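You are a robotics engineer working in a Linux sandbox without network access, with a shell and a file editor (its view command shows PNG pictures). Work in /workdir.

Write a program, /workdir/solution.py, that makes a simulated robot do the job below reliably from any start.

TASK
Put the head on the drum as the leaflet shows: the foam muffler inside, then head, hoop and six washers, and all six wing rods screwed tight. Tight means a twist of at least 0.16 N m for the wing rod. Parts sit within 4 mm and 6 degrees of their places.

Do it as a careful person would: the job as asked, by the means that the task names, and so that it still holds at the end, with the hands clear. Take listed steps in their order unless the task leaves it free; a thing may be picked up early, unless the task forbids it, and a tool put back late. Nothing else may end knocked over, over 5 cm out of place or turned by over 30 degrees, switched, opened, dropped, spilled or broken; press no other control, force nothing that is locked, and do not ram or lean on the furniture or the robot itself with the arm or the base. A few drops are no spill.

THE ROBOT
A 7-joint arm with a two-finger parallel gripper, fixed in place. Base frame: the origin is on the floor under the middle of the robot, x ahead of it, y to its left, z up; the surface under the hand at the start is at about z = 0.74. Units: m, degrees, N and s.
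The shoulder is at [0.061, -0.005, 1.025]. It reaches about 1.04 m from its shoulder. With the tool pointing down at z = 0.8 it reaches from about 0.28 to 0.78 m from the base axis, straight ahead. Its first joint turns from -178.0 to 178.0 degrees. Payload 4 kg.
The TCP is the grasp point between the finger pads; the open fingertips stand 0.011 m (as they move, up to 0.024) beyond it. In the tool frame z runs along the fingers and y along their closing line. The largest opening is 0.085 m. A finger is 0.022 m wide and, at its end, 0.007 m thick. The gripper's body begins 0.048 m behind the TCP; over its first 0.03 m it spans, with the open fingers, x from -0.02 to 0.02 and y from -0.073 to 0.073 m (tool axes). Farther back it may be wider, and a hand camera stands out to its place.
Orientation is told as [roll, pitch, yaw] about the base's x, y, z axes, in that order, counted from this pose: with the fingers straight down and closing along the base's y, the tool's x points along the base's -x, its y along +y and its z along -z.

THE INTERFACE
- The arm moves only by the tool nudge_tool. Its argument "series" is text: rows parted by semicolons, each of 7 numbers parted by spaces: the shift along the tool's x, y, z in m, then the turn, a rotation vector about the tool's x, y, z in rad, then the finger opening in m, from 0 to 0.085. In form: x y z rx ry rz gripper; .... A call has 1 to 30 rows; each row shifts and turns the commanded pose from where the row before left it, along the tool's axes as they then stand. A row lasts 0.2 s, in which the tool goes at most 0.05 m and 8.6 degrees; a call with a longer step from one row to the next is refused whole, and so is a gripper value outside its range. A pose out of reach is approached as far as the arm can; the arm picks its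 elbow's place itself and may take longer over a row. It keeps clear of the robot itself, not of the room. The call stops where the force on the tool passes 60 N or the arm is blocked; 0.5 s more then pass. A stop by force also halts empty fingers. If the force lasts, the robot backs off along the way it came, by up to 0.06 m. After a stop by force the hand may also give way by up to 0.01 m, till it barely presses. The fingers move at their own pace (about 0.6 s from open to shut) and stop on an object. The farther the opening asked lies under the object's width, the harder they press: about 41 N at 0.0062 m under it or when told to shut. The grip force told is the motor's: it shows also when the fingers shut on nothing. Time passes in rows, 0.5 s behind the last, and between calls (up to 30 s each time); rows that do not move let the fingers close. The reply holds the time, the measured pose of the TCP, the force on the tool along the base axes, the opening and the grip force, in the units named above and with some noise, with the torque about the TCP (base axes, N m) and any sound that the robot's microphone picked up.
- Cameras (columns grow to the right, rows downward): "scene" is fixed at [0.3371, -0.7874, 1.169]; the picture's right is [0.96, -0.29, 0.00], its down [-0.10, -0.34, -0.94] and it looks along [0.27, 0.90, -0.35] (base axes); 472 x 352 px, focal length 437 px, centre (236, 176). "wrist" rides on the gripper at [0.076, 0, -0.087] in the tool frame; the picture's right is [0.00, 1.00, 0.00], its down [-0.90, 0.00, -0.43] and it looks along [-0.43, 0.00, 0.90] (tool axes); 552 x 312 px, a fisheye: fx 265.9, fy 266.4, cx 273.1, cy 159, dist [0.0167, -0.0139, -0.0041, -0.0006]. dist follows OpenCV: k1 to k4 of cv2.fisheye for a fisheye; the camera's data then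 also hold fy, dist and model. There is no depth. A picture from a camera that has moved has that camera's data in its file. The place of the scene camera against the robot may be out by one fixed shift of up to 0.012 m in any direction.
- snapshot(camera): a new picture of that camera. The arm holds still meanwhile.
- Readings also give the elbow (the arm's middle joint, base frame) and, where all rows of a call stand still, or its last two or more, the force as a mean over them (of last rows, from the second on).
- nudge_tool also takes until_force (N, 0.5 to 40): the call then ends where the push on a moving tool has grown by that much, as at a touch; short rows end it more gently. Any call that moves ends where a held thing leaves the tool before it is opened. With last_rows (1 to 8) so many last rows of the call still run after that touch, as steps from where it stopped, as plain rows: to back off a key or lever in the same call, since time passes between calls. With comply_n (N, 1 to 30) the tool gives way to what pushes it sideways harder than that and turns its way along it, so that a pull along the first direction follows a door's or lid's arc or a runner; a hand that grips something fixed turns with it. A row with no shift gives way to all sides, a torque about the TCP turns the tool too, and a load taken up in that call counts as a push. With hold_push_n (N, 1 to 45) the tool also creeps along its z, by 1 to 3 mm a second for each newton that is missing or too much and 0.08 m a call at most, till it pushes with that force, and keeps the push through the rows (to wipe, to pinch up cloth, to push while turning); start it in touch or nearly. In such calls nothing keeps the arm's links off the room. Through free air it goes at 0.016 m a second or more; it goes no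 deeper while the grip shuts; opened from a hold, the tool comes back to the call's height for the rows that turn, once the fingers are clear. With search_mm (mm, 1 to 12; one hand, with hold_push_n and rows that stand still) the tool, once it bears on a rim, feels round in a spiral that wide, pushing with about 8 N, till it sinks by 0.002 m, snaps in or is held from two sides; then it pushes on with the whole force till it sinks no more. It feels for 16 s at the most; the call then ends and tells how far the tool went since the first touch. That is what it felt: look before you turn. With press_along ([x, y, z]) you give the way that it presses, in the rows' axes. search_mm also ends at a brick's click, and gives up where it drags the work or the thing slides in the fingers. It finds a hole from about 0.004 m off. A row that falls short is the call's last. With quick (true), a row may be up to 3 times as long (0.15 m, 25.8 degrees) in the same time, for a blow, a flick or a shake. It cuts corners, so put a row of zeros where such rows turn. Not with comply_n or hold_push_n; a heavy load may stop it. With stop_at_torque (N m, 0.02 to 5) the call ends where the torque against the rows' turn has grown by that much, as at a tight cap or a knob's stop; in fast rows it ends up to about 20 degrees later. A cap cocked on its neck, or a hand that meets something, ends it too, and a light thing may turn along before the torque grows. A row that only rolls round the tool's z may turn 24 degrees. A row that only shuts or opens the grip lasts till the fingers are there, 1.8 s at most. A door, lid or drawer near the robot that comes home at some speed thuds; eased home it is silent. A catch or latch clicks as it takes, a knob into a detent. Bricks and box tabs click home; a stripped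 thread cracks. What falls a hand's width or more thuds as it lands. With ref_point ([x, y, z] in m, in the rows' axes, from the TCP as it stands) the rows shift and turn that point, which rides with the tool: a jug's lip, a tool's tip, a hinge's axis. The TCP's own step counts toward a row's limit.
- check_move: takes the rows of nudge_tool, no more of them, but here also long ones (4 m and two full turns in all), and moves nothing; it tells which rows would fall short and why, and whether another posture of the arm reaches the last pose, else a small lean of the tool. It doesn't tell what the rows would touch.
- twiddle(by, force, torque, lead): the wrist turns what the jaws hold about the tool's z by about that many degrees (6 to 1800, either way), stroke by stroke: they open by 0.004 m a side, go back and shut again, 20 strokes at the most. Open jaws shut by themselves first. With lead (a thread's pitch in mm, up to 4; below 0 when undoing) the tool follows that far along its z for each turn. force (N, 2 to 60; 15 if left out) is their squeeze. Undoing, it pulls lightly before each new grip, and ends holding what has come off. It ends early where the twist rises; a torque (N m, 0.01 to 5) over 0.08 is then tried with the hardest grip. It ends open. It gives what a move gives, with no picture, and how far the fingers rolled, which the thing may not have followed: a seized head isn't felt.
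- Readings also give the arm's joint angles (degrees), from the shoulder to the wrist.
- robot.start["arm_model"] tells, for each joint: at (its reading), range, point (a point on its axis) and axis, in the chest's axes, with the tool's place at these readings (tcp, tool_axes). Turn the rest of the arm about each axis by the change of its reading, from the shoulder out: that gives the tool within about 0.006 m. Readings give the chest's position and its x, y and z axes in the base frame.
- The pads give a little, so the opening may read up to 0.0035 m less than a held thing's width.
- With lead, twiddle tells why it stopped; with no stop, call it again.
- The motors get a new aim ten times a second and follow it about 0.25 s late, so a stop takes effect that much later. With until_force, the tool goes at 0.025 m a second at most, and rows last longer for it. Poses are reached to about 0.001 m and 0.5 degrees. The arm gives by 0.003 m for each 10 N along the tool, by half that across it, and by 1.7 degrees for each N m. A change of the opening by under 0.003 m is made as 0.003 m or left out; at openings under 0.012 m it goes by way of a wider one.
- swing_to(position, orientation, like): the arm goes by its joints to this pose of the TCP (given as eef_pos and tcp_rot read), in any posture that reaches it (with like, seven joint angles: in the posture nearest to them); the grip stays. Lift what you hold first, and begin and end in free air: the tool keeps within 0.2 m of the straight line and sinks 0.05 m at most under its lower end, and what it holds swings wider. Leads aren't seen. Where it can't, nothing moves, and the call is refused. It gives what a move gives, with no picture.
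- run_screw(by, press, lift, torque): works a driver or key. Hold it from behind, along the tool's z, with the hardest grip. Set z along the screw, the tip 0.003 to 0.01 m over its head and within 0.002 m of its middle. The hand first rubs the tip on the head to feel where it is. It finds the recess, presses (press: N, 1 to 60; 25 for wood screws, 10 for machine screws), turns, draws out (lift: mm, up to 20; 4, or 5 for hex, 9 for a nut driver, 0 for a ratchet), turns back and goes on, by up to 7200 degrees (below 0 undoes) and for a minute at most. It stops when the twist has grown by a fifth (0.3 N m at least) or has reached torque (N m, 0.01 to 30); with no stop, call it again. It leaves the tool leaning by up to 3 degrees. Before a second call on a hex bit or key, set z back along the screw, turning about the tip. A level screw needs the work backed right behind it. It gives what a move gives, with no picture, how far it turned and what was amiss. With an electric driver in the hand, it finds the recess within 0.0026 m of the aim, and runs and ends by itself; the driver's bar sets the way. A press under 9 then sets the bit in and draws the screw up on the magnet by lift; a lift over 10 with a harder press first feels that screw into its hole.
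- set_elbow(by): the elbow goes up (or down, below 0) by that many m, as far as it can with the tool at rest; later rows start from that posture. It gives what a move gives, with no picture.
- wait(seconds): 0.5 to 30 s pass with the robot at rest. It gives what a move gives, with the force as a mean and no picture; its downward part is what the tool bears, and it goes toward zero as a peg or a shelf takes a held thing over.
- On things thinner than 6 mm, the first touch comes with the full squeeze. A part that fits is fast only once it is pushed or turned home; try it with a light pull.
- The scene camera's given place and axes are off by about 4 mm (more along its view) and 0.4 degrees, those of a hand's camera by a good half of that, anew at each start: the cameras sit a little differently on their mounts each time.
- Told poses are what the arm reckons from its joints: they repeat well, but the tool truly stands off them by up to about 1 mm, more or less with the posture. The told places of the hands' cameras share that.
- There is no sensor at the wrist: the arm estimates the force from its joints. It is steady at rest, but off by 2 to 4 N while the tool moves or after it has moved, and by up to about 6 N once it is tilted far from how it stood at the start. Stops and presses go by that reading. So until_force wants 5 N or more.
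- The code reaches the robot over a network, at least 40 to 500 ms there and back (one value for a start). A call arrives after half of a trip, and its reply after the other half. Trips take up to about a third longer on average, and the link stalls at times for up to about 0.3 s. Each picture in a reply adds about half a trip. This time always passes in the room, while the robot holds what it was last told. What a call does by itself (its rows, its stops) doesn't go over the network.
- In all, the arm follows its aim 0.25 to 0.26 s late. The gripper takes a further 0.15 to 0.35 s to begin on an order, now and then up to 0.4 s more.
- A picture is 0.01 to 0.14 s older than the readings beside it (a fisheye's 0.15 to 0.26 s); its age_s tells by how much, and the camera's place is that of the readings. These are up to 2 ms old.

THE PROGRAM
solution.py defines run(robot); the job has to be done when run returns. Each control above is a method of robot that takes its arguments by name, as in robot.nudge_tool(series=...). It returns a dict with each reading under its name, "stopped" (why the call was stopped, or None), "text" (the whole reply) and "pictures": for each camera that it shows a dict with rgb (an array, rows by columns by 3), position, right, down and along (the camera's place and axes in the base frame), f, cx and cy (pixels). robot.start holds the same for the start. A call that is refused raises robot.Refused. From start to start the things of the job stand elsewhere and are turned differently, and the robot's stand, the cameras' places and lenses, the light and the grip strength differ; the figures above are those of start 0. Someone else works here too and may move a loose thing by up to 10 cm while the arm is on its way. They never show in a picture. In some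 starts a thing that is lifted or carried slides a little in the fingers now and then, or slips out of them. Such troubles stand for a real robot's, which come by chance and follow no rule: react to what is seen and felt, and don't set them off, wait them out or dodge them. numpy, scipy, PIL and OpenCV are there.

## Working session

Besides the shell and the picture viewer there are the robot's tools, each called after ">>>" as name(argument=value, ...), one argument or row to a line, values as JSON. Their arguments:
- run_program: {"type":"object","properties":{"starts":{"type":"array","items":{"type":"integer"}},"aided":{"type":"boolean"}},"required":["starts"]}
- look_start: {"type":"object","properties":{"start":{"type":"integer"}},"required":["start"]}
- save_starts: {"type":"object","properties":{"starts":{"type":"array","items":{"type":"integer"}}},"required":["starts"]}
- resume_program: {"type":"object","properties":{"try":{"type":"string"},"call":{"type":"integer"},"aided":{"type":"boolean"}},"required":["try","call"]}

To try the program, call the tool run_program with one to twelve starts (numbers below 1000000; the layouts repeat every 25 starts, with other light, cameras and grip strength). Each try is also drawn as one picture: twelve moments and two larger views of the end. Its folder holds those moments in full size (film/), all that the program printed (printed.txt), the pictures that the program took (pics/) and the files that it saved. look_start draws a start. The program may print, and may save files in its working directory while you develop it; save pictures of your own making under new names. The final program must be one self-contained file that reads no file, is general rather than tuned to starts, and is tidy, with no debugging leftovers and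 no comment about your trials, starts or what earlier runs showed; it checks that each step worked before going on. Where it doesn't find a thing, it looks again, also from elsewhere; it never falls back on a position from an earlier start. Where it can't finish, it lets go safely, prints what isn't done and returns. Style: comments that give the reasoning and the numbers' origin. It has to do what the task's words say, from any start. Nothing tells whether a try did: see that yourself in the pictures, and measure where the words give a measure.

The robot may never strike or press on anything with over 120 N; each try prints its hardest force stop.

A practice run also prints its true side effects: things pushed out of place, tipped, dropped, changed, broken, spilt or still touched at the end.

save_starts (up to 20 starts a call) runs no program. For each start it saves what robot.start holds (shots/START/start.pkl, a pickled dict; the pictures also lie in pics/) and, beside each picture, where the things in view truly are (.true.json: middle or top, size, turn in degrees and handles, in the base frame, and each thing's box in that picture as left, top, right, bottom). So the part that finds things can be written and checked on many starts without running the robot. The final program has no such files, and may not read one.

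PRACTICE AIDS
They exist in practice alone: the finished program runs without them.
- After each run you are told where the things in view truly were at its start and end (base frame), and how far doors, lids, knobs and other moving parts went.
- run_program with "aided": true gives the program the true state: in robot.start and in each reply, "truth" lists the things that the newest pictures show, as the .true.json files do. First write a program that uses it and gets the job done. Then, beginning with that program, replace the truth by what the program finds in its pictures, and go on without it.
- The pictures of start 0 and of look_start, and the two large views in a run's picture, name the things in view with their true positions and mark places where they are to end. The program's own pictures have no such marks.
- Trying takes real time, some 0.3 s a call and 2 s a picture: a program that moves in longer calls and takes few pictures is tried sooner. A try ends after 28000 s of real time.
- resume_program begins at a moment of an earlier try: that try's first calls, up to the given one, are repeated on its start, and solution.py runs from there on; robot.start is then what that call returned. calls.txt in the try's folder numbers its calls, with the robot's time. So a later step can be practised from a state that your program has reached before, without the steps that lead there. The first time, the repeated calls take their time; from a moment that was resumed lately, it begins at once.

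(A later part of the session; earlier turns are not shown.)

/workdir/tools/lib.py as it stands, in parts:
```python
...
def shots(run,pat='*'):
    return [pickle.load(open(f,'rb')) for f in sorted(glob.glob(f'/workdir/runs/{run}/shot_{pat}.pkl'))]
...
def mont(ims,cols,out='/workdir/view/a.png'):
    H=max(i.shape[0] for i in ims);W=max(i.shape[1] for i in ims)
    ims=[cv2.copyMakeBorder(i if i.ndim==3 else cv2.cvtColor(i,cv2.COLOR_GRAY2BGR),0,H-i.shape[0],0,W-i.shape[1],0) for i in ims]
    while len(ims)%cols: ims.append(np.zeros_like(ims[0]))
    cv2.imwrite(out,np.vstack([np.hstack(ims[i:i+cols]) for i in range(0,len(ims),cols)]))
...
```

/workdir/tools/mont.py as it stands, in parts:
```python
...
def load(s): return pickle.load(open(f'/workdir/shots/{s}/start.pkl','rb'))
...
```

```bash
cd /workdir; cat src/c_arm.py src/d_view.py src/e_board.py
```

```text
# ---------------------------------------------------------------------------- the arm

class Arm:
    """Moves the tool to poses given in the base frame."""

    def __init__(self, robot):
        self.robot = robot
        self.kin = Kinematics(robot.start)
        self.read(robot.start)
        self.grip = min(self.opening, 0.085)
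        self.load = np.zeros((0, 4))        # what the hand holds, as balls in the tool frame
        self.rebase()

    def read(self, reply):
        self.reply = reply
        self.p = np.array(reply["eef_pos"], float)
        self.R = Rotation.from_euler("xyz", reply["tcp_rot"], degrees=True).as_matrix() @ DOWN
        self.q = np.array(reply["joint angles"], float)
        self.force = np.array(reply["wrist_force"], float)
        self.opening = reply["opening"]
        self.stopped = reply["stopped"]
        return reply

    def rebase(self):
        """Rows count from the commanded pose, which is not told: take the measured one for it."""
        self.aim_p, self.aim_R, self.samples = self.p, self.R, 1

    def refine(self):
        """In free air the arm comes to rest within about 0.7 mm of its commanded pose, now on this
        side and now on that, so a running mean of the readings finds that pose."""
        self.samples = min(self.samples + 1, 4)
        spin = Rotation.from_matrix(self.aim_R.T @ self.R).as_rotvec()
        self.aim_p = self.aim_p + (self.p - self.aim_p) / self.samples
        self.aim_R = self.aim_R @ Rotation.from_rotvec(spin / self.samples).as_matrix()

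    def send(self, rows, **options):
        for i in range(0, len(rows), 30):
            series = "; ".join(" ".join("%.6f" % x for x in row) for row in rows[i:i + 30])
            self.read(self.robot.nudge_tool(series=series, **options))
            if self.stopped:
                break

    def rows(self, poses, step=0.045, twist=8.0):
        """Straight legs through the poses, cut into rows of at most this step (m) and twist (degrees)."""
        rows, p0, R0 = [], self.aim_p, self.aim_R
        for p, R in poses:
            shift, spin = p - p0, Rotation.from_matrix(R0.T @ R).as_rotvec()
            n = int(np.ceil(max(np.linalg.norm(shift) / step, np.degrees(np.linalg.norm(spin)) / twist, 1)))
            for i in range(n):
                axes = R0 @ Rotation.from_rotvec(spin * i / n).as_matrix()
                rows.append([*(axes.T @ shift / n), *(spin / n), self.grip])
            p0, R0 = p, R
        return rows

    def follow(self, poses, step=0.045, twist=8.0, **options):
        """Goes through the poses; True if nothing stopped it."""
        self.send(self.rows(poses, step, twist), **options)
        self.aim_p, self.aim_R = poses[-1]
        if self.stopped or "hold_push_n" in options:
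            self.rebase()
        return not self.stopped

    def move(self, p, R=None, **options):
        return self.follow([(np.array(p, float), self.aim_R if R is None else R)], **options)

    def shift(self, by, **options):
        return self.move(self.aim_p + by, **options)

    def rest(self, seconds=0.5):
        self.read(self.robot.wait(seconds=seconds))

    def set_grip(self, opening):
        self.grip = float(np.clip(opening, 0, 0.085))
        self.send([[0, 0, 0, 0, 0, 0, self.grip]])
        return self.opening

    def arrived(self):
        return np.linalg.norm(self.p - self.aim_p) < 0.004 and turn_between(self.R, self.aim_R) < 2.5

    def swing(self, p, R, q):
        rpy = Rotation.from_matrix(R @ DOWN.T).as_euler("xyz", degrees=True)
        self.read(self.robot.swing_to(position=[float(x) for x in p], orientation=[float(x) for x in rpy],
                                      like=[float(x) for x in q]))
        self.aim_p, self.aim_R, self.samples = np.array(p, float), R, 4

    def strain(self, q):
        """How much a posture is to be avoided: far from here, near a limit, or with the elbow swung out."""
        return (0.2 * np.abs(q - self.q).max() + 3 * max(25 - self.kin.margin(q), 0) + 0.8 * abs(q[2])
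                + 0.6 * max(abs(q[4]) - 90, 0) + 2 * max(20 - abs(q[5]), 0))

    def posture(self, p, R):
        """The best posture for a pose, or None if it is out of comfortable reach."""
        options = [q for q in self.kin.postures(p, R) if self.kin.margin(q) > 6]
        return min(options, key=self.strain, default=None)

    def raised(self, p, R, q, height):
        """The pose lifted to that height, and drawn in toward the shoulder if reach calls for it."""
        inward = unit(at(self.kin.points[1] - p, 0))
        for draw in np.arange(0, 0.2, 0.02):
            there = at(p, max(height, p[2])) + inward * draw
            posture = self.kin.solve(there, R, q)
            if posture is not None and self.kin.margin(posture) > min(3, self.kin.margin(q) - 1):
                return there, posture
        return p, q

    def sweep(self, first, last):
        """The poses that the tool takes when all joints go evenly from one posture to another."""
        poses = [self.kin.forward(first + (last - first) * t)[:2] for t in np.linspace(0, 1, 61)]
        pace = np.cumsum([0] + [max(np.linalg.norm(p - o) / 0.042, turn_between(R, O) / 7.6)
                                for (o, O), (p, R) in zip(poses, poses[1:])])
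        marks = np.interp(np.linspace(0, pace[-1], int(pace[-1]) + 2), pace, np.linspace(0, 1, 61))
        return [self.kin.forward(first + (last - first) * t)[:2] for t in marks]

    def travel(self, p, R, solids):
        """Up, across at the lowest height that is clear of the solids, and down to the pose."""
        p = np.array(p, float)
        goal = self.posture(p, R)
        if goal is None:
            raise Failed("a place is out of reach")
        balls = np.vstack([hand_shape(round(max(self.grip, self.opening), 3)), self.load])
        lowest = max(p[2], self.aim_p[2])
        for height in [lowest] + [h for h in (0.87, 0.90, 0.93, 0.97, 1.01) if h > lowest + 0.01]:
            (up, first), (over, last) = self.raised(self.aim_p, self.aim_R, self.q, height), \
                self.raised(p, R, goal, height)
            across = self.sweep(first, last)
            if all(clearance(*pose, balls, solids) > 0.015 for pose in across[::2]):
                break
        # Rows leave the elbow to the arm, so a big change of posture needs the slower swing.
        if abs(last[2] - first[2]) < 40 and abs(last[4] - first[4]) < 150:
            self.follow([(up, self.aim_R)] + across[1:-1] + [(over, R)])
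            self.report_trouble()
            LOG("travel h %.2f n %d plan %s got %s" % (height, len(across), last.round(), self.q.round()))
        if not self.arrived() or np.linalg.norm(self.p - over) > 0.004 or self.kin.solve(p, R, self.q) is None \
                or self.kin.margin(self.kin.solve(p, R, self.q)) < 3:
            self.rebase()
            self.move(self.raised(self.p, self.R, self.q, 1.0)[0])
            high, last = self.raised(p, R, goal, 1.0)
            self.swing(high, R, last)
            self.move(over)
            LOG("SWING plan %s got %s" % (last.round(), self.q.round()))
        self.refine()
        self.move(p, R)
        self.report_trouble()
        self.refine()

    def report_trouble(self):
        if self.stopped:
            raise Failed("the move was stopped: " + self.stopped)


# ---------------------------------------------------------------------------- pictures

class View:
    """A picture of the hand's fisheye camera. `mount` is what is known of the camera's seat error,
    a shift (m) and a turn (rad) in its own axes; `gain` takes out the colour cast; `hand` is the
    tool's pose and opening."""

    def __init__(self, picture, mount, gain, hand):
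        self.rgb = np.asarray(picture["rgb"], np.float32) * np.float32(gain)
        self.height, self.width = self.rgb.shape[:2]
        told = np.column_stack([picture["right"], picture["down"], picture["along"]])
        self.told_axes = Rotation.from_matrix(told).as_matrix()
        self.told_origin = np.array(picture["position"], float)
        self.focal = np.array([picture["f"], picture.get("fy", picture["f"])])
        self.centre = np.array([picture["cx"], picture["cy"]]) - PIXEL_CENTRE
        self.k = np.array(picture["dist"], float)
        self.seat(mount)
        self.free = self.clear_of_hand(*hand)
        # Logarithms make colours and contrasts the same in light and shade; the 8 tames the noise in the dark.
        self.log = np.log(cv2.GaussianBlur(self.rgb, (0, 0), 0.7) + 8)
        self.warm = self.log[..., 0] - self.log[..., 1]
        self.blue = self.log[..., 2] - self.log[..., 1]

    def clear_of_hand(self, p, R, opening):
        """The pixels that show neither the fingers nor the lens's black corners."""
        rows, columns = np.mgrid[:self.height, :self.width]
        off_axis = np.hypot(columns - self.centre[0], rows - self.centre[1]) / self.focal[0]
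        free = (off_axis < 1.08).astype(np.uint8)
        balls = hand_shape(round(opening, 3))
        for side in (-1, 1):
            finger = balls[(side * balls[:, 1] > opening / 2 - 1e-3) & (balls[:, 2] > -0.06)]
            for part in (finger[finger[:, 3] == 0], finger[finger[:, 2] < tip_reach(opening) - 0.037]):
                outline = cv2.convexHull(self.project(p + part[:, :3] @ R.T).astype(np.int32))
                cv2.fillConvexPoly(free, outline, 0)
        return cv2.erode(free, np.ones((13, 13)), borderValue=0).astype(np.float32)

    def seat(self, mount):
        self.origin = self.told_origin + self.told_axes @ mount[:3]
        self.axes = self.told_axes @ Rotation.from_rotvec(mount[3:6]).as_matrix()

    def bend(self, theta):
        t = theta * theta
        return theta * (1 + t * (self.k[0] + t * (self.k[1] + t * (self.k[2] + t * self.k[3]))))

    def project(self, points):
        c = (np.asarray(points) - self.origin) @ self.axes
        r = np.maximum(np.hypot(c[..., 0], c[..., 1]), 1e-9)
        theta = np.arctan2(r, c[..., 2])
        radius = self.bend(np.minimum(theta, 1.3)) + 5 * np.maximum(theta - 1.3, 0)
        return self.centre + self.focal * c[..., :2] * (radius / r)[..., None]

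    def rays(self, pixels):
        m = (np.asarray(pixels, float) - self.centre) / self.focal
        radius = np.maximum(np.hypot(m[..., 0], m[..., 1]), 1e-9)
        theta = radius.copy()
        for _ in range(6):
            theta = np.minimum(theta + radius - self.bend(theta), 1.4)
        c = np.concatenate([m * (np.sin(theta) / radius)[..., None], np.cos(theta)[..., None]], -1)
        return c @ self.axes.T

    def on_level(self, pixels, z):
        d = self.rays(pixels)
        return self.origin + d * ((z - self.origin[2]) / np.minimum(d[..., 2], -1e-3))[..., None]

    def sample(self, image, pixels):
        """The image's values at these pixels, interpolated; zero outside."""
        flat = np.asarray(pixels, np.float32).reshape(-1, 2)
        padded = np.zeros((len(flat) // 1000 + 1, 1000, 2), np.float32)     # OpenCV wants a picture's shape
        padded.reshape(-1, 2)[:len(flat)] = flat
        values = cv2.remap(np.asarray(image, np.float32), padded, None, cv2.INTER_LINEAR)
        return values.reshape(-1, *image.shape[2:])[:len(flat)].reshape(np.shape(pixels)[:-1] + image.shape[2:])

    # Colour classes, as log(red / green) and log(blue / green) after the cast is taken out:
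    # table -0.21, -0.24; wood 0.18, -0.35; foam 0.13, -0.65; washers 0.9, -0.2; shirt 0.6, -0.5.
    def green(self):
        return (self.warm < -0.08) & (self.blue < -0.08)

    def wood(self):
        return (self.warm > 0.05) & (self.warm < 0.36) & (self.blue < -0.18) & (self.blue > -0.52)


def colour_gain(rgb):
    """Channel gains that give the green table its usual colour."""
    pixels = cv2.blur(np.asarray(rgb, np.float32), (5, 5)).reshape(-1, 3)
    table = pixels[(pixels[:, 1] > 1.1 * pixels[:, [0, 2]].max(1)) & (pixels[:, 1] > 60)]
    if len(table) < 2000:
        return np.ones(3)
    return np.array([0.795, 1.0, 0.77]) / np.median(table / table[:, 1:2], axis=0)


def looking(target, distance, yaw, slant):
    """The tool pose whose camera sees the target from that distance, along a line that slants from
    straight down toward the heading yaw. The camera looks 25.5 degrees in toward the fingers; with
    the target 15 degrees in, it shows well above them."""
    sight = np.sin(np.radians(slant)) * heading(yaw) - np.cos(np.radians(slant)) * UP
    R = tool(yaw, slant - 15)
    return target - distance * sight - R @ CAMERA, R


# ---------------------------------------------------------------------------- the work board

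class Board:
    """The work board and its fixtures. Its frame has a pointing away from the robot and b to the
    left; all sizes were measured off calibrated pictures."""
    TOP, HALF = 0.754, np.array([0.165, 0.435])
    RACK_TOP, STRIP_TOP, ROW = 0.792, 0.770, -0.142

    def __init__(self, x, y, yaw):
        self.origin, self.yaw, self.axes = np.array([x, y, 0.0]), yaw, turn(UP, yaw)
        self.rack_holes = [self.place(self.ROW, 0.17 + 0.047 * k, self.RACK_TOP) for k in range(6)]
        self.washer_seats = [self.place(self.ROW, -0.18 - 0.045 * k, self.STRIP_TOP) for k in range(6)]
        self.solids = [self.block(-0.165, 0.165, -0.435, 0.435, self.TOP),
                       self.block(-0.157, -0.127, 0.15, 0.425, self.RACK_TOP),
                       self.block(-0.157, -0.127, -0.42, -0.165, self.STRIP_TOP),
                       post(self.place(0.022, 0.295), TABLE, 0.798, 0.06)]      # the head's pedestal
        self.leaflet = self.block(0.19, 0.40, -0.21, 0.21, 1.0)

    def place(self, a, b, z=0.0):
        return self.origin + self.axes @ [a, b, z]

    def local(self, points):
        return (points - self.origin) @ self.axes

    def block(self, a0, a1, b0, b1, top):
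        return Box(self.place((a0 + a1) / 2, (b0 + b1) / 2, (TABLE + top) / 2), self.axes,
                   [(a1 - a0) / 2, (b1 - b0) / 2, (top - TABLE) / 2])


def find_board(views):
    """Lays the board's outline over a bird's-eye map of wood against table. Gives the best board and
    the share of its outline that the pictures bear out."""
    cell = 0.006
    x, y = np.meshgrid(np.arange(-0.5, 1.4, cell), np.arange(-1.3, 1.3, cell), indexing="ij")
    votes = np.zeros(x.shape, np.float32)
    for view in views:
        pixels = view.project(np.stack([x, y, np.full(x.shape, Board.TOP)], -1))
        votes += view.sample((1.0 * view.wood() - view.green()) * view.free, pixels)
    votes = np.clip(votes, -1, 1)
    u, v = np.meshgrid(*[np.arange(-85, 86) * cell] * 2, indexing="ij")
    best = (-np.inf, None)
    for yaw in np.arange(-90, 90, 2.0):
        c, s = heading(yaw)[:2]
        outside = np.maximum(np.abs(c * u + s * v) - Board.HALF[0], np.abs(c * v - s * u) - Board.HALF[1])
        stencil = np.float32(-np.clip(outside / cell, -1, 1) * (np.abs(outside) < 0.035))
        score = cv2.filter2D(votes, -1, stencil, borderType=cv2.BORDER_CONSTANT) / np.abs(stencil).sum()
        i = np.unravel_index(np.argmax(score), score.shape)
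        if score[i] > best[0]:
            best = (score[i], (x[i], y[i], yaw))
    share, (x, y, yaw) = best
    return Board(x, y, yaw if heading(yaw)[:2] @ [x, y] > 0 else wrap(yaw + 180)), share
```

```bash
cd /workdir; cat exp/dev.py exp/e14.py tools/lib.py tools/mk.sh tools/p.sh
```

```text
import pickle
np.set_printoptions(precision=4, suppress=True, linewidth=160)
def LOG(*x):
    with open('log.txt','a') as f: print(*x,file=f)
def fix(robot,s=0):
    if 'arm_model' not in robot.start:
        robot.start['arm_model']=pickle.load(open('/workdir/shots/%d/start.pkl'%s,'rb'))['arm_model']
def st(a,tag=''):
    LOG(tag,'p',a.p,'err',((a.p-a.aim_p)*1000).round(1),'rot %.2f'%turn_between(a.R,a.aim_R),'F',a.force,'T',a.reply.get('ft_torque'),'op',a.opening,a.reply['grasp_force'],'q',a.q.round(),'t',a.reply['clock'], ('STOP '+a.stopped[:90]) if a.stopped else '', a.reply.get('sound',''))
NS=[0]
def snap(a,name='w',cam='wrist',show=()):
    rep=a.robot.snapshot(camera=cam); pic=rep['pictures'][cam]; NS[0]+=1
    pickle.dump(dict(pic=pic,p=a.p,R=a.R,q=a.q,truth=rep.get('truth'),opening=a.opening),open('shot_%03d_%s.pkl'%(NS[0],name),'wb'))
    cv2.imwrite('shot_%03d_%s.png'%(NS[0],name),pic['rgb'][:,:,::-1])
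    for t in rep.get('truth',[]):
        if any(n in t['name'] for n in show): LOG('   T',t['name'],t['centre'],t.get('yaw'),t.get('tilt'),t.get('foot_top_z'))
    return rep
def variant(tag):
    import os
    for k in range(100):
        try:
            os.close(os.open('/workdir/runs/var_%s_%d'%(tag,k),os.O_CREAT|os.O_EXCL)); return k
        except FileExistsError: pass
def head_pose(c,z,az,phi,roll,t=0.004,w=0.018):
    R=tool(az,90-phi,roll); A=at(c,z)-0.107*heading(az)
    n=np.sin(np.radians(phi))*heading(az)+np.cos(np.radians(phi))*UP
    return A+n*w/2+R[:,2]*(t-tip_reach(w)),R
D0=np.array([0.743,0.065,0]); E0=np.array([0.73,0.36,0]); H0=np.array([0.733,-0.23,0])
def solids0(D=D0):
    I=np.eye(3)
    return [Box([.708,.065,.747],I,[.165,.435,.007]),Box([.566,.3525,.773],I,[.015,.1375,.019]),Box([.566,.3525,.807],I,[.016,.1375,.015]),Box([.566,-.2275,.766],I,[.015,.1275,.013]),
            post(D,.754,.89,.135),post(E0,.754,.80,.107),post(H0,.754,.784,.133),Box([1.0,.065,.87],I,[.07,.2,.13])]
def tr(a,name,near=None,cam='wrist',show=True):
    rep=snap(a,cam=cam); ts=[t for t in rep['truth'] if name in t['name']]
    if not ts:
        rep=snap(a,cam='scene'); ts=[t for t in rep['truth'] if name in t['name']]
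    t=ts[0] if near is None else min(ts,key=lambda t:np.linalg.norm(np.array(t['centre'])-near))
    LOG('   T',t['name'],t['centre'],t.get('yaw'),t.get('tilt'),t.get('foot_top_z'))
    return t
def quick_head(a):
    S=solids0(); D=D0
    M=np.array([0.507,-0.07,0.783]); R=tool(200,0,0)
    a.travel(M+UP*0.07,R,S); a.move(M); a.set_grip(0.045); st(a,'muffler')
    a.shift(UP*0.115); a.move(at(D,a.aim_p[2])); a.move(at(D,0.766+0.043+0.01)); a.shift(-UP*0.012,step=0.004,until_force=5)
    a.set_grip(0.075); a.shift(UP*0.1)
    a.grip=0.036; az=58; t=0.010
    p,R=head_pose(E0,0.787,az,22,90,t,0.018)
    a.travel(p-R[:,2]*(0.012+t),R,S); a.move(p,step=0.01)
    a.set_grip(0)
    a.shift(UP*0.13,step=0.015); a.move(a.aim_p,tool(az,90,90),twist=4)
    rel=np.array([0,-0.002,0.1195]); R=tool(30,83,90)
    p=at(D,0.8235)+heading(30)*0.003+UP*0.013-R@rel
    a.move(at(p,a.aim_p[2]),R,step=0.03,twist=5)
    a.follow([(p+UP*0.012,R)],step=0.02); a.follow([(p,R),(p-heading(30)*0.003,R)],step=0.004)
    a.set_grip(0.026); a.shift(-R[:,2]*0.03,step=0.004); a.shift(-R[:,2]*0.02+UP*0.05)
    L=at(D,0)-0.123*heading(0); R=tool(0,10,180); a.grip=0.036
    p=at(L,0.792)-R[:,2]*tip_reach(0.016)
    a.travel(p-R[:,2]*0.04,R,S); a.move(p,step=0.01); a.set_grip(0)
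    a.shift(np.array([-0.12,0,0]),step=0.01); st(a,'pull'); a.shift(np.array([0.003,0,0]))
    a.set_grip(0.03); a.shift(-R[:,2]*0.05)
    return np.array(tr(a,'head')['centre'])
def short(t): return ' | '.join(l for l in t.split('\n') if not l.startswith(('chest','elbow','joint angles','wrist_force','eef_pos')))
def run(robot):
    a=Arm(robot); pic=robot.start['pictures']['wrist']; a.grip=0.085
    B,_=find_board([View(pic,np.zeros(6),colour_gain(pic['rgb']),(a.p,a.R,a.opening))]); Y=B.yaw
    pickle.dump((B.origin,B.yaw,colour_gain(pic['rgb'])),open('board.pkl','wb'))
    S=B.solids+[B.leaflet,post(B.place(.035,0),.75,.83,.13)]
    rods={}
    def look(name,t,d,yaw,slant):
        try:
            a.travel(*looking(t,d,Y+yaw,slant),S); a.rest(); st(a,name)
            for t in snap(a,name)['truth']:
                if 'rod' in t['name']: rods[tuple(np.round(t['centre'],2))]=t
        except (Failed,robot.Refused) as e: LOG('FAIL',name,e)
    W=B.place(-.142,-.2925,.775)
    look('cal',W,.2,90,10); look('cal',W,.17,180,5); look('cal',W,.2,270,10)
    look('hoop',B.place(.025,-.295,.77),.27,180,-15); look('hoop',B.place(.025,-.295,.77),.27,90,0)
    look('shell',B.place(.035,0,.81),.27,90,0); look('shell',B.place(.035,0,.81),.27,180,-15)
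    look('head',B.place(.022,.295,.8),.25,180,-15)
    for i,b in enumerate(np.linspace(.10,.48,6)):
        look('rods',B.place([-.21,-.13][i%2],b,.75),.23,90,[15,5][i%2])
    for t in sorted(rods.values(),key=lambda t:-abs(t['tilt']-96)*(t['tilt']>0))[:3]:
        c=np.array(t['centre'])
        look('close',c,.17,130,20); look('close',c,.17,230,20)
import pickle,glob,sys,json
PIXEL_CENTRE=0.0
LOG=print
for f in sorted(glob.glob('/workdir/src/*.py')): exec(compile(open(f).read(),f,'exec'))
np.set_printoptions(precision=4,suppress=True,linewidth=170)
def shots(run,pat='*'):
    return [pickle.load(open(f,'rb')) for f in sorted(glob.glob(f'/workdir/runs/{run}/shot_{pat}.pkl'))]
def circle(c,r,n=90):
    t=np.linspace(0,2*np.pi,n); return np.array(c)+r*np.stack([np.cos(t),np.sin(t),0*t],1)
def overlay(v,curves,sc=4,crop=None):
    im=cv2.resize(np.clip(v.rgb,0,255).astype(np.uint8),None,fx=sc,fy=sc,interpolation=cv2.INTER_CUBIC)[:,:,::-1].copy()
    cols=[(0,255,0),(255,0,255),(255,255,0),(0,0,255),(255,0,0),(0,255,255)]
    for i,c in enumerate(curves):
        u=(v.project(c)+0.5)*sc-0.5
        for x,y in u:
            if abs(x)<1e4 and abs(y)<1e4: cv2.circle(im,(int(x*16),int(y*16)),16,cols[i%6],-1,cv2.LINE_AA,4)
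    if crop is not None:
        x,y,w,h=crop; x=int(np.clip(x-w/2,0,v.width-w)); y=int(np.clip(y-h/2,0,v.height-h))
        im=im[y*sc:(y+h)*sc,x*sc:(x+w)*sc]
    return im
def layout(s):
    th={}
    for cam in ['scene','wrist']:
        for t in json.load(open(f'/workdir/shots/{s%25}/pics/000_{cam}.true.json'))['things']:
            th[(t['name'],tuple(t['centre']))]=t
    th=list(th.values()); yaw={5:45,6:-45}.get(s%25,0)
    sh=[t for t in th if any(n in t['name'] for n in ('shell','hoop','head'))][0]
    off=[0.035,0] if 'shell' in sh['name'] else [0.025,-0.295] if 'hoop' in sh['name'] else [0.022,0.295]
    return at(sh['centre'],0)-turn(UP,yaw)@[*off,0],yaw,th

def mkview(s,mount=np.zeros(6),gain=None):
    if 'pictures' in s:
        pic=s['pictures']['wrist']; hand=(np.array(s['eef_pos']),Rotation.from_euler("xyz", s["tcp_rot"], degrees=True).as_matrix() @ DOWN,s['opening'])
    else: pic=s['pic']; hand=(s['p'],s['R'],s['opening'])
    return View(pic,mount,colour_gain(pic['rgb']) if gain is None else gain,hand)
def mont(ims,cols,out='/workdir/view/a.png'):
    H=max(i.shape[0] for i in ims);W=max(i.shape[1] for i in ims)
    ims=[cv2.copyMakeBorder(i if i.ndim==3 else cv2.cvtColor(i,cv2.COLOR_GRAY2BGR),0,H-i.shape[0],0,W-i.shape[1],0) for i in ims]
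    while len(ims)%cols: ims.append(np.zeros_like(ims[0]))
    cv2.imwrite(out,np.vstack([np.hstack(ims[i:i+cols]) for i in range(0,len(ims),cols)]))
def u8(x,lo=0,hi=1): return np.clip((x-lo)/(hi-lo)*255,0,255).astype(np.uint8)
def bgr(v): return np.clip(v.rgb,0,255).astype(np.uint8)[:,:,::-1].copy()
#!/bin/bash
cd /workdir; cat src/[a-e]_*.py exp/dev.py exp/$1.py > solution.py; python3 -m py_compile solution.py
#!/bin/bash
sed -E 's/ T \[[^]]*\]//; s/ +/ /g' /workdir/runs/$1/log.txt | cut -c1-${2:-220}
```

```bash
cd /workdir; ls runs/020_start100; grep -h -E "FAIL|SWING" runs/020_*/log.txt | sort | uniq -c | head -30; cat > /tmp/m.py <<'E'
import sys; sys.path.insert(0,'/workdir/tools')
from lib import *
r=sys.argv[1]; pat=sys.argv[2] if len(sys.argv)>2 else '*'
ims=[s['pic']['rgb'][:,:,::-1].copy() for s in shots(r,pat)]
mont(ims,int(sys.argv[3]) if len(sys.argv)>3 else 3)
E
python3 /tmp/m.py 020_start100 '0[01]*' 3
```

```text
board.pkl
calls.txt
film
film.png
log.txt
pics
printed.txt
shot_001_cal.pkl
shot_001_cal.png
shot_002_cal.pkl
shot_002_cal.png
shot_003_cal.pkl
shot_003_cal.png
shot_004_hoop.pkl
shot_004_hoop.png
shot_005_hoop.pkl
shot_005_hoop.png
shot_006_shell.pkl
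shot_006_shell.png
shot_007_head.pkl
shot_007_head.png
shot_008_rods.pkl
shot_008_rods.png
shot_009_rods.pkl
shot_009_rods.png
shot_010_rods.pkl
shot_010_rods.png
shot_011_rods.pkl
shot_011_rods.png
shot_012_rods.pkl
shot_012_rods.png
shot_013_close.pkl
shot_013_close.png
shot_014_close.pkl
shot_014_close.png
shot_015_close.pkl
shot_015_close.png
shot_016_close.pkl
shot_016_close.png
shot_017_close.pkl
shot_017_close.png
shot_018_close.pkl
shot_018_close.png
solution.py
      2 FAIL close a place is out of reach
      1 FAIL hoop a place is out of reach
     16 FAIL rods a place is out of reach
      8 FAIL shell a place is out of reach
      1 SWING plan [  3.  16.  -0. 105.   3.  29.  -5.] got [  4.  18.   2. 107.   1.  25.  -4.]
      1 SWING plan [  36.   38.   -0.   62.    8.   86. -126.] got [  37.   43.    2.   73.    7.   69. -128.]
      1 SWING plan [-20.  12.   0. 103.  -4.  56.  22.] got [-21.  23.  -0. 114.  -6.  34.  25.]
      1 SWING plan [-21.  11.   0. 104.  -4.  56.  23.] got [-21.  22.   0. 116.  -6.  34.  25.]
      1 SWING plan [-21.  26.  -0.  82.   5.  71. -71.] got [-20.  24.   2.  70.   4.  85. -69.]
      1 SWING plan [-30.  23.   0.  87.  -6.  62.  32.] got [-30.  31.  -0.  98.  -7.  42.  35.]
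      1 SWING plan [-30.  24.   0.  86.  -6.  62.  32.] got [-29.  32.   1.  97.  -8.  42.  35.]
      1 SWING plan [-32.  22.   0.  96. -25.  39.  49.] got [-37.  29.  -6. 103. -30.  26.  57.]
      1 SWING plan [-35.  27.   0.  80.  -6.  64.  37.] got [-35.  35.  -1.  92.  -7.  46.  40.]
      1 SWING plan [-36.  26.   0.  90. -26.  42.  52.] got [-41.  32.  -6.  97. -29.  29.  59.]
      1 SWING plan [-47.  41.   0.  55.  -7.  77.  48.] got [-47.  46.  -0.  68.  -8.  59.  51.]
      1 SWING plan [-61.  34.  -0.  68.   5.  77. -74.] got [-61.  33.   1.  63.   4.  82. -73.]
      1 SWING plan [-71.  29.   0.  85. -20.  41.  39.] got [-73.  34.  -4.  92. -23.  28.  45.]
      1 SWING plan [28. 19.  0. 92. -3. 59. 18.] got [ 26.  28.  -2. 104.  -3.  38.  19.]
```

View /workdir/view/a.png

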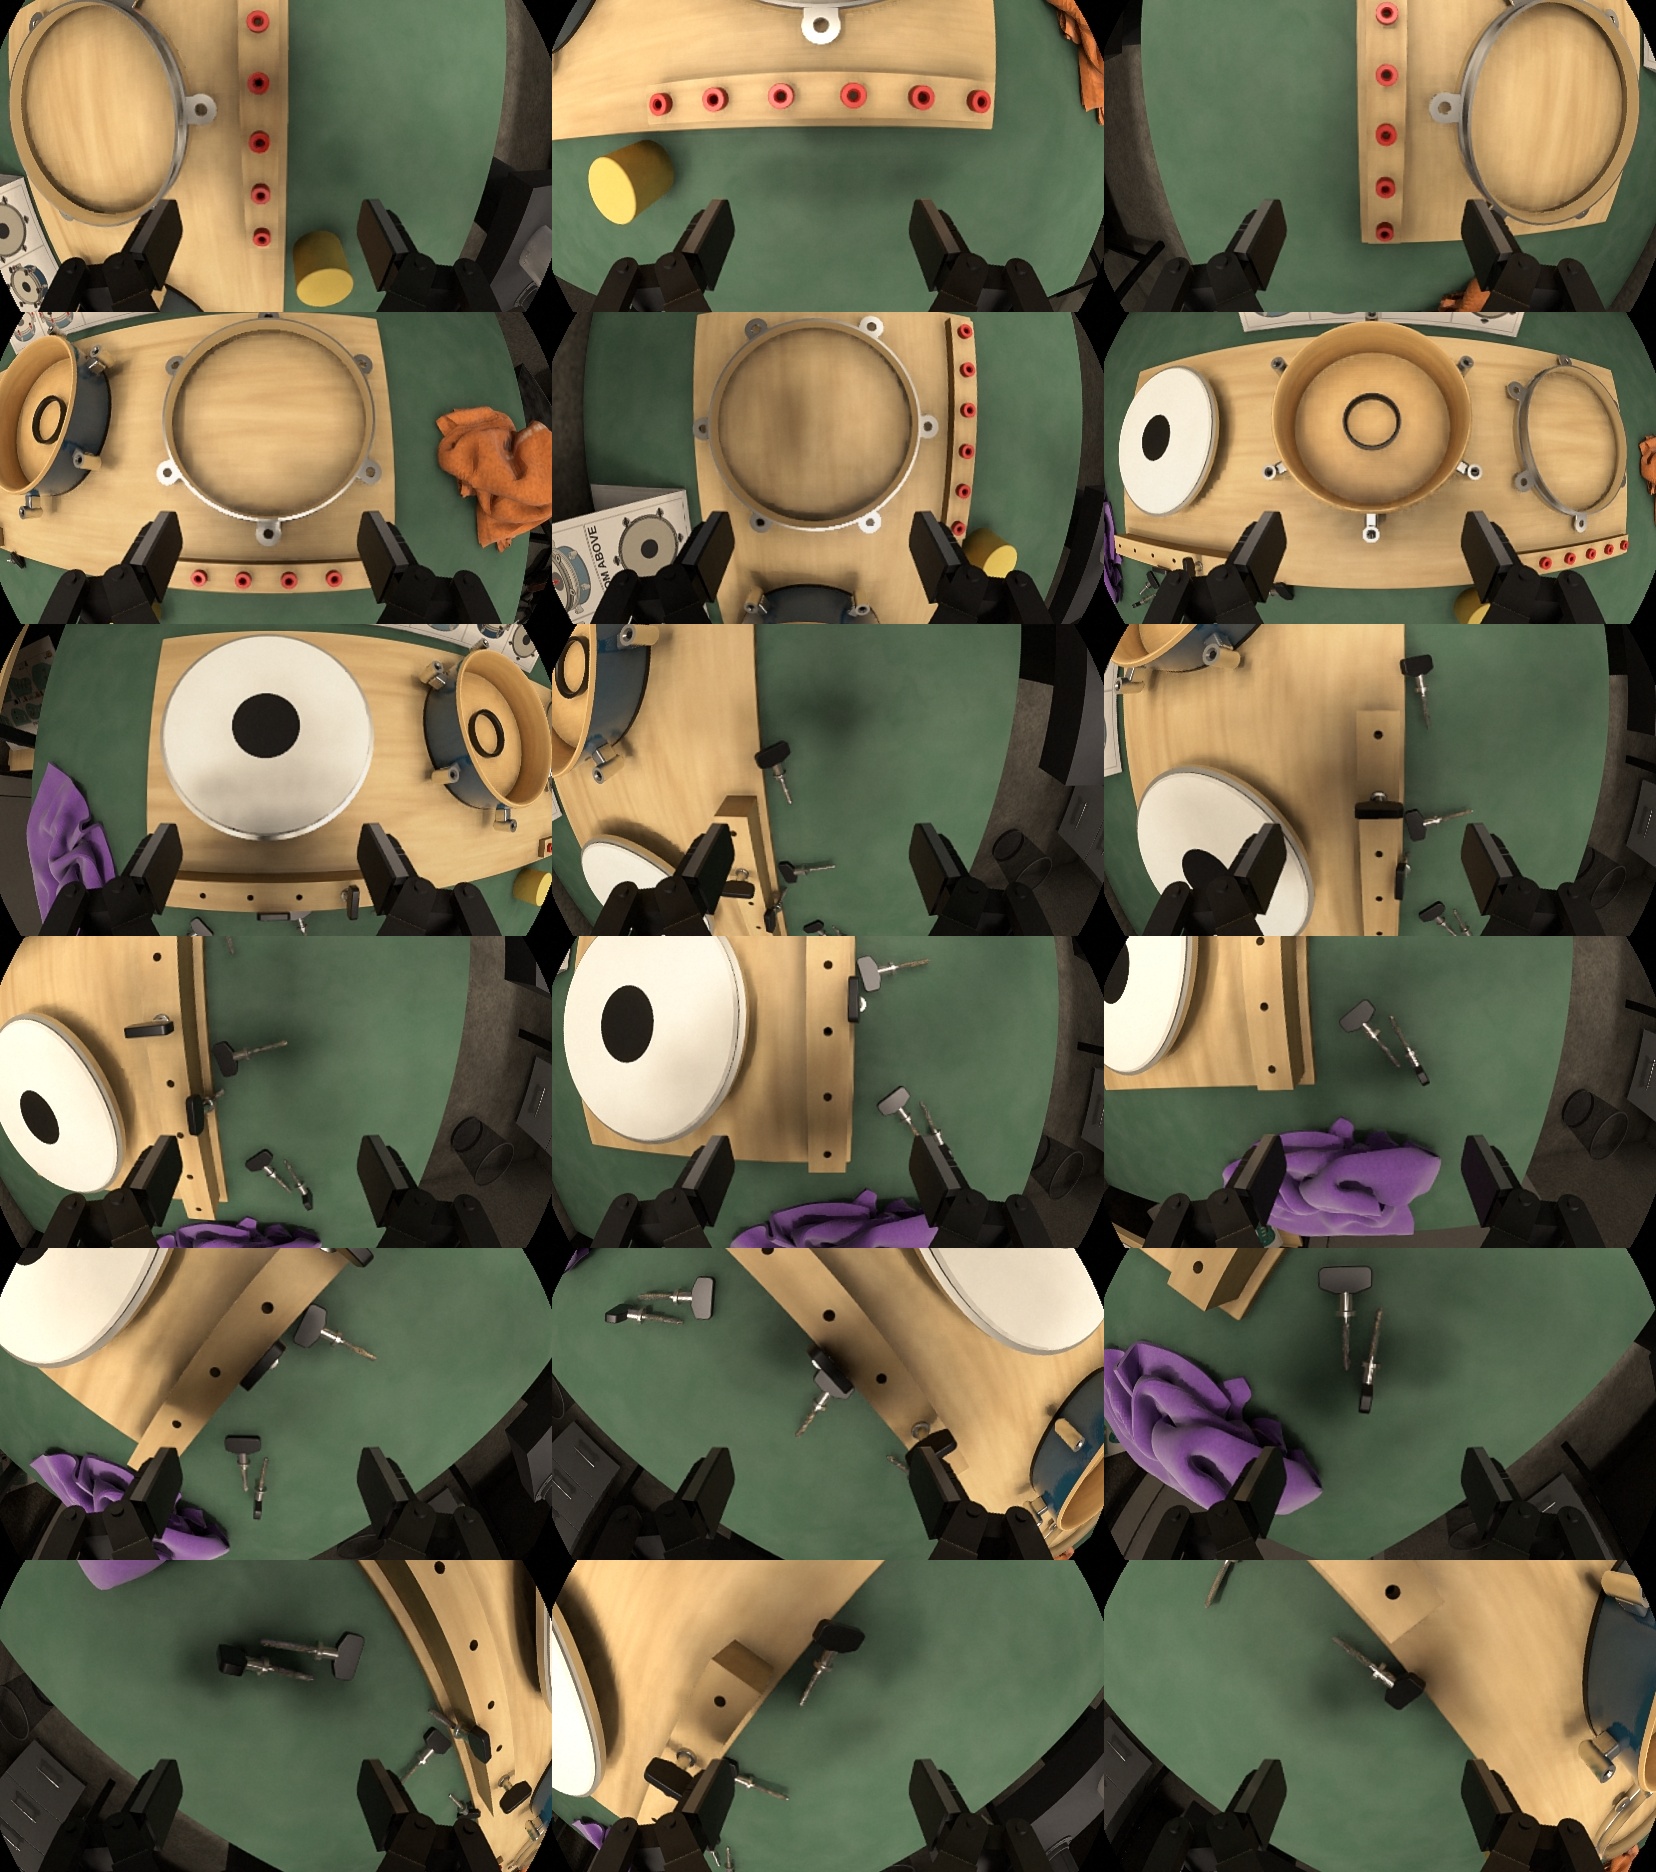

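```bash
cd /workdir; cat tools/rods.py; python3 tools/rods.py; python3 - <<'E'
import pickle,glob
s=pickle.load(open('/workdir/runs/020_start100/shot_013_close.pkl','rb'))
for t in s['truth']: print(t)
E
cat /tmp/cal.py
```

```text
import json, pickle, numpy as np
for s in range(25):
    d=pickle.load(open(f'shots/{s}/start.pkl','rb'))
    th={}
    for cam in ['scene','wrist']:
        for t in json.load(open(f'shots/{s}/pics/000_{cam}.true.json'))['things']:
            th[(t['name'],tuple(t['centre']))]=t
    sh=[t for k,t in th.items() if 'shell' in k[0] or 'hoop' in k[0] or 'head' in k[0]][0]
    off=[0.035,0] if 'shell' in sh['name'] else [0.025,-0.295] if 'hoop' in sh['name'] else [0.022,0.295]
    yaw={5:45,6:-45}.get(s,0); c,sn=np.cos(np.radians(yaw)),np.sin(np.radians(yaw))
    o=np.array(sh['centre'][:2])-off[0]*np.array([c,sn])-off[1]*np.array([-sn,c])
    out=[]
    for k,t in sorted(th.items()):
        if 'rod' in k[0] or 'muff' in k[0]:
            v=np.array(t['centre'][:2])-o; a,b=v@[c,sn],v@[-sn,c]
            out.append('%s(%d,%d,%d|y%d t%d)'%('M' if 'muff' in k[0] else '',a*1000,b*1000,t['centre'][2]*1000,t.get('yaw',0)-yaw,t.get('tilt',0)))
    print(s,o.round(3),' '.join(out))
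0 [0.708 0.065] M(-200,-135,770|y41 t0) (-247,403,750|y120 t75) (-219,395,747|y39 t96) (-200,254,747|y-74 t96) (-180,137,748|y19 t80) (-164,291,772|y-91 t14) (-142,216,790|y0 t0)
1 [0.658 0.015] M(-201,-103,770|y141 t0) (-209,300,747|y-130 t96) (-203,199,747|y-97 t96) (-180,335,748|y-152 t79) (-121,207,789|y-25 t7) (-117,156,761|y157 t96) (-101,475,747|y-57 t96)
2 [0.658 0.065] M(-155,-110,784|y-100 t0) (-216,436,747|y-59 t96) (-205,234,747|y-34 t96) (-201,346,747|y-77 t96) (-176,383,758|y-90 t60) (-163,153,761|y5 t96)
3 [0.658 0.165] M(-230,-131,770|y-19 t0) (-212,286,747|y155 t96) (-209,221,747|y144 t96) (-181,420,747|y-14 t96) (-142,216,790|y0 t0) (-142,263,790|y0 t0) (-88,144,761|y-153 t96)
4 [ 0.658 -0.035] M(-228,-105,770|y-128 t0) (-289,430,747|y179 t96) (-271,310,747|y131 t96) (-192,318,747|y128 t96) (-167,460,747|y-123 t81) (-133,149,790|y-82 t1) (-106,200,761|y9 t96)
5 [0.419 0.582] M(-135,-121,784|y-180 t0) (-127,440,757|y-20 t60) (-185,354,751|y-68 t104) (-217,274,747|y25 t96) (-161,264,789|y-103 t4) (-200,133,747|y-119 t96) (-106,211,761|y-193 t96)
6 [ 0.582 -0.419] M(-208,140,770|y48 t0) (-183,196,747|y149 t96) (-229,246,747|y153 t96) (-141,169,790|y0 t0) (-190,302,747|y-42 t96) (-217,398,747|y-23 t96) (-141,357,790|y0 t0)
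7 [0.658 0.065] M(-238,-96,770|y-150 t0) (-307,401,747|y124 t96) (-239,273,747|y20 t96) (-231,437,747|y-82 t96) (-194,331,747|y-135 t81) (-142,216,790|y0 t0) (-67,154,761|y68 t96)
8 [ 0.708 -0.135] M(-201,-115,770|y-49 t0) (-243,331,747|y4 t96) (-241,398,747|y97 t96) (-220,95,747|y-48 t96) (-203,399,747|y102 t96) (-191,354,750|y-107 t75) (-142,216,790|y0 t0)
9 [0.658 0.015] M(-235,-130,770|y67 t0) (-275,356,747|y-85 t96) (-220,232,747|y-139 t96) (-186,151,747|y-173 t96) (-174,414,749|y159 t78) (-142,217,790|y0 t0) (-89,463,747|y132 t96)
10 [ 0.658 -0.035] M(-212,-126,770|y-140 t0) (-258,370,747|y-12 t96) (-226,458,746|y-16 t90) (-209,289,747|y19 t96) (-201,396,747|y16 t96) (-142,169,790|y0 t0) (-142,216,790|y0 t0)
11 [ 0.708 -0.085] M(-132,-100,784|y-90 t0) (-234,347,747|y-44 t96) (-223,198,747|y-103 t96) (-216,445,747|y-28 t96) (-142,217,790|y0 t0) (-142,405,790|y0 t0) (-42,147,761|y34 t96)
12 [ 0.658 -0.135] M(-226,-95,770|y-162 t0) (-259,389,747|y82 t96) (-253,271,747|y61 t96) (-200,283,747|y-29 t96) (-186,415,747|y-173 t96) (-142,216,790|y0 t0) (-91,148,761|y-27 t96)
13 [0.658 0.165] M(-221,-117,770|y75 t0) (-203,169,747|y-72 t96) (-203,348,747|y-95 t96) (-200,256,747|y-90 t96) (-199,289,746|y143 t83) (-199,423,747|y31 t96) (-142,216,790|y0 t0)
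14 [ 0.658 -0.035] M(-231,-122,767|y-89 t90) (-290,285,747|y-26 t96) (-199,174,747|y132 t96) (-194,403,747|y-5 t96) (-184,265,747|y-22 t96) (-182,323,747|y-30 t96) (-105,153,761|y132 t96)
15 [0.658 0.165] M(-132,-100,784|y-90 t0) (-229,344,746|y-177 t84) (-209,335,747|y6 t96) (-189,251,747|y6 t96) (-189,399,748|y-139 t80) (-161,367,789|y83 t2) (-61,157,761|y-108 t96)
16 [0.708 0.065] M(-228,-110,770|y-41 t0) (-218,250,750|y161 t75) (-201,395,747|y-109 t96) (-196,309,753|y-139 t96) (-191,124,747|y-170 t96) (-180,321,747|y-3 t96) (-174,180,772|y161 t1)
17 [ 0.658 -0.035] M(-150,-101,784|y-45 t0) (-237,419,747|y43 t96) (-222,272,747|y99 t96) (-208,326,747|y143 t96) (-174,482,749|y-101 t95) (-142,216,790|y0 t0) (-43,157,761|y-90 t96)
18 [0.658 0.065] M(-132,-100,784|y-90 t0) (-260,343,747|y76 t96) (-250,236,747|y-34 t96) (-178,461,748|y-165 t78) (-142,169,790|y0 t0) (-142,216,790|y0 t0) (-142,358,790|y0 t0)
19 [0.708 0.065] M(-238,-132,770|y-1 t0) (-282,397,747|y-143 t96) (-218,261,747|y179 t96) (-208,320,747|y81 t96) (-208,419,747|y-122 t96) (-190,216,747|y-130 t96) (-90,147,761|y-48 t96)
20 [0.708 0.015] M(-237,151,770|y-69 t0) (-257,381,747|y-41 t96) (-228,325,747|y153 t96) (-211,431,747|y134 t96) (-172,330,772|y-31 t0) (-108,221,763|y-153 t77) (-37,154,761|y-34 t96)
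21 [0.658 0.165] M(-125,-98,784|y-89 t0) (-196,319,747|y-128 t81) (-193,256,750|y-82 t75) (-183,-124,752|y-101 t72) (-168,440,747|y-40 t96) (-142,310,790|y0 t0) (-27,156,761|y-55 t96)
22 [0.658 0.065] M(-201,-109,770|y94 t0) (-294,397,747|y173 t96) (-229,315,747|y-102 t96) (-216,396,747|y35 t96) (-201,186,747|y7 t96) (-142,216,790|y0 t0) (-45,144,761|y69 t96)
23 [0.658 0.165] M(-219,-129,770|y14 t0) (-244,287,747|y78 t96) (-220,387,747|y-100 t96) (-208,321,747|y-108 t96) (-201,431,747|y-106 t96) (-142,216,790|y0 t0) (-127,140,761|y117 t96)
24 [0.708 0.015] M(-195,-112,777|y150 t17) (-257,404,747|y-24 t96) (-250,219,747|y108 t96) (-196,199,751|y-176 t77) (-168,351,772|y-63 t5) (-152,457,746|y142 t89) (-74,154,761|y-8 t96)
{'name': 'drum head', 'centre': [0.73, 0.36, 0.794], 'size': [0.214, 0.214, 0.014], 'yaw': -90.0, 'tilt': 0, 'foot_top_z': [0.787, 0.8]}
{'name': 'foam muffler', 'centre': [0.507, -0.07, 0.77], 'size': [0.055, 0.055, 0.061], 'yaw': 41.0, 'tilt': 0, 'foot_top_z': [0.74, 0.801]}
{'name': 'sleeve washer', 'centre': [0.566, -0.115, 0.773], 'size': [0.016, 0.015, 0.012], 'yaw': -90.0, 'tilt': 0, 'foot_top_z': [0.767, 0.779]}
{'name': 'drum hoop', 'centre': [0.733, -0.23, 0.769], 'size': [0.234, 0.267, 0.03], 'yaw': -90.0, 'tilt': 0, 'foot_top_z': [0.754, 0.784]}
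{'name': 'sleeve washer', 'centre': [0.566, -0.16, 0.773], 'size': [0.016, 0.015, 0.012], 'yaw': -90.0, 'tilt': 0, 'foot_top_z': [0.767, 0.779]}
{'name': 'sleeve washer', 'centre': [0.566, -0.25, 0.773], 'size': [0.016, 0.015, 0.012], 'yaw': -90.0, 'tilt': 0, 'foot_top_z': [0.767, 0.779]}
{'name': 'sleeve washer', 'centre': [0.566, -0.205, 0.773], 'size': [0.016, 0.015, 0.012], 'yaw': -90.0, 'tilt': 0, 'foot_top_z': [0.767, 0.779]}
{'name': 'sleeve washer', 'centre': [0.566, -0.295, 0.773], 'size': [0.016, 0.015, 0.012], 'yaw': -90.0, 'tilt': 0, 'foot_top_z': [0.767, 0.779]}
{'name': 'sleeve washer', 'centre': [0.566, -0.34, 0.773], 'size': [0.016, 0.015, 0.012], 'yaw': -90.0, 'tilt': 0, 'foot_top_z': [0.767, 0.779]}
{'name': 'wing rod', 'centre': [0.506, 0.319, 0.747], 'size': [0.032, 0.013, 0.065], 'yaw': -73.0, 'tilt': 96, 'foot_top_z': [0.737, 0.756]}
{'name': 'wing rod', 'centre': [0.488, 0.46, 0.747], 'size': [0.032, 0.013, 0.065], 'yaw': 39.0, 'tilt': 96, 'foot_top_z': [0.737, 0.757]}
{'name': 'wing rod', 'centre': [0.46, 0.469, 0.75], 'size': [0.032, 0.013, 0.065], 'yaw': 120.0, 'tilt': 75, 'foot_top_z': [0.726, 0.774]}
{'name': 'wing rod', 'centre': [0.527, 0.203, 0.748], 'size': [0.032, 0.013, 0.065], 'yaw': 19.0, 'tilt': 80, 'foot_top_z': [0.728, 0.767]}
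{'name': 'wing rod', 'centre': [0.543, 0.356, 0.772], 'size': [0.032, 0.013, 0.065], 'yaw': -91.0, 'tilt': 14, 'foot_top_z': [0.738, 0.806]}
{'name': 'wing rod', 'centre': [0.566, 0.282, 0.79], 'size': [0.032, 0.013, 0.065], 'yaw': 0.0, 'tilt': 0, 'foot_top_z': [0.757, 0.822]}
{'name': 'purple towel', 'centre': [0.536, 0.623, 0.761], 'corners': [[0.668, 0.603, 0.755], [0.712, 0.68, 0.748], [0.437, 0.758, 0.719], [0.424, 0.58, 0.758]], 'top_z': 0.816, 'own_corners': [[0.523, 0.538, 0.744], [0.46, 0.608, 0.745], [0.437, 0.758, 0.719], [0.712, 0.68, 0.748]], 'lies_open': 0.35}
exec(open('/workdir/tools/lib.py').read())
from scipy.spatial import ConvexHull
def red(v):
    r,g,b=np.moveaxis(v.rgb,2,0); return np.clip((0.62-(g+3)/(r+3))/0.3,0,1)
for run in ['009_start0','009_start25']:
    S=shots(run)[:8]
    V=[View(s['pic'],np.zeros(6)) for s in S]
    W=[np.array([0.566,-0.115-0.045*k,0.775]) for k in range(6)]
    # outline points of red blobs
    obs=[]
    for i,v in enumerate(V):
        r,g,b=np.moveaxis(v.rgb,2,0)
        for k,w in enumerate(W):
            u=v.project(w); rad=0.008*266/np.linalg.norm(w-v.origin)
            if not(rad+8<u[0]<552-rad-8 and rad+8<u[1]<312-rad-8): continue
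            m=(g<0.5*r)&(r>50)
            lab,n=ndimage.label(ndimage.binary_fill_holes(m))
            yy,xx=np.mgrid[:312,:552]; near=np.hypot(xx-u[0],yy-u[1])<rad
            l=np.bincount(lab[near])[1:]
            if len(l)==0 or l.max()<rad*rad: continue
            mm=lab==l.argmax()+1
            c=np.array([xx[mm].mean(),yy[mm].mean()])
            # radial edges on G channel
            pts=[]
            for a in np.arange(0,360,15):
                d=heading(a)[:2]; t=np.arange(0,rad*2,0.25); P=c+t[:,None]*d
                ins=v.sample(mm.astype(np.float32),P)>0.5
                e=np.nonzero(ins)[0].max()
                if e+12>=len(t): continue
                G=v.sample(g,P); lo,hi=G[max(e-8,0)],G[e+10]
                if hi-lo<25: continue
                j=np.arange(max(e-8,0),e+11); x=np.interp((lo+hi)/2,np.maximum.accumulate(G[j]),t[j])
                pts.append(c+x*d)
            if len(pts)>20: obs.append((i,k,np.array(pts),c))
    def res(x,full=False):
        out=[]
        for v in V: v.seat(x[:6])
        for i,k,pts,c in obs:
            w=W[k]+[x[6+2*k],x[7+2*k],0]
            P=np.vstack([circle(at(w,x[18]),x[20],40),circle(at(w,x[19]),x[20],40)])
            U=V[i].project(P); eq=ConvexHull(U).equations
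            out.append((pts@eq[:,:2].T+eq[:,2]).max(1))
        return out if full else np.concatenate(out)
    x0=np.r_[np.zeros(18),0.779,0.770,0.008]
    r=least_squares(res,x0,loss='soft_l1',f_scale=0.3,x_scale=1e-3)
    print(run,len(obs),'mount',r.x[:3]*1000,np.degrees(r.x[3:6]),'\n',r.x[6:18]*1000,r.x[18:],'rms',np.sqrt(np.mean(r.fun**2)))
    np.save(f'/workdir/runs/{run}/mount.npy',r.x[:6])
    out=res(r.x,True)
    for i in range(len(V)):
        o=[]
        for (j,k,pts,c),e in zip(obs,out):
            if j!=i: continue
            d=pts-c; d/=np.linalg.norm(d,axis=1)[:,None]
            s=np.linalg.lstsq(np.c_[d,np.ones(len(d))],e,rcond=None)[0]; o.append('%d:(%.1f %.1f r%.1f)'%(k,*s))
        print(i,S[i]['pic']['age_s'],' '.join(o))
    print(S[0]['pic']['f'],S[0]['pic']['cx'],S[0]['pic']['cy'],S[0]['pic']['dist'])
```

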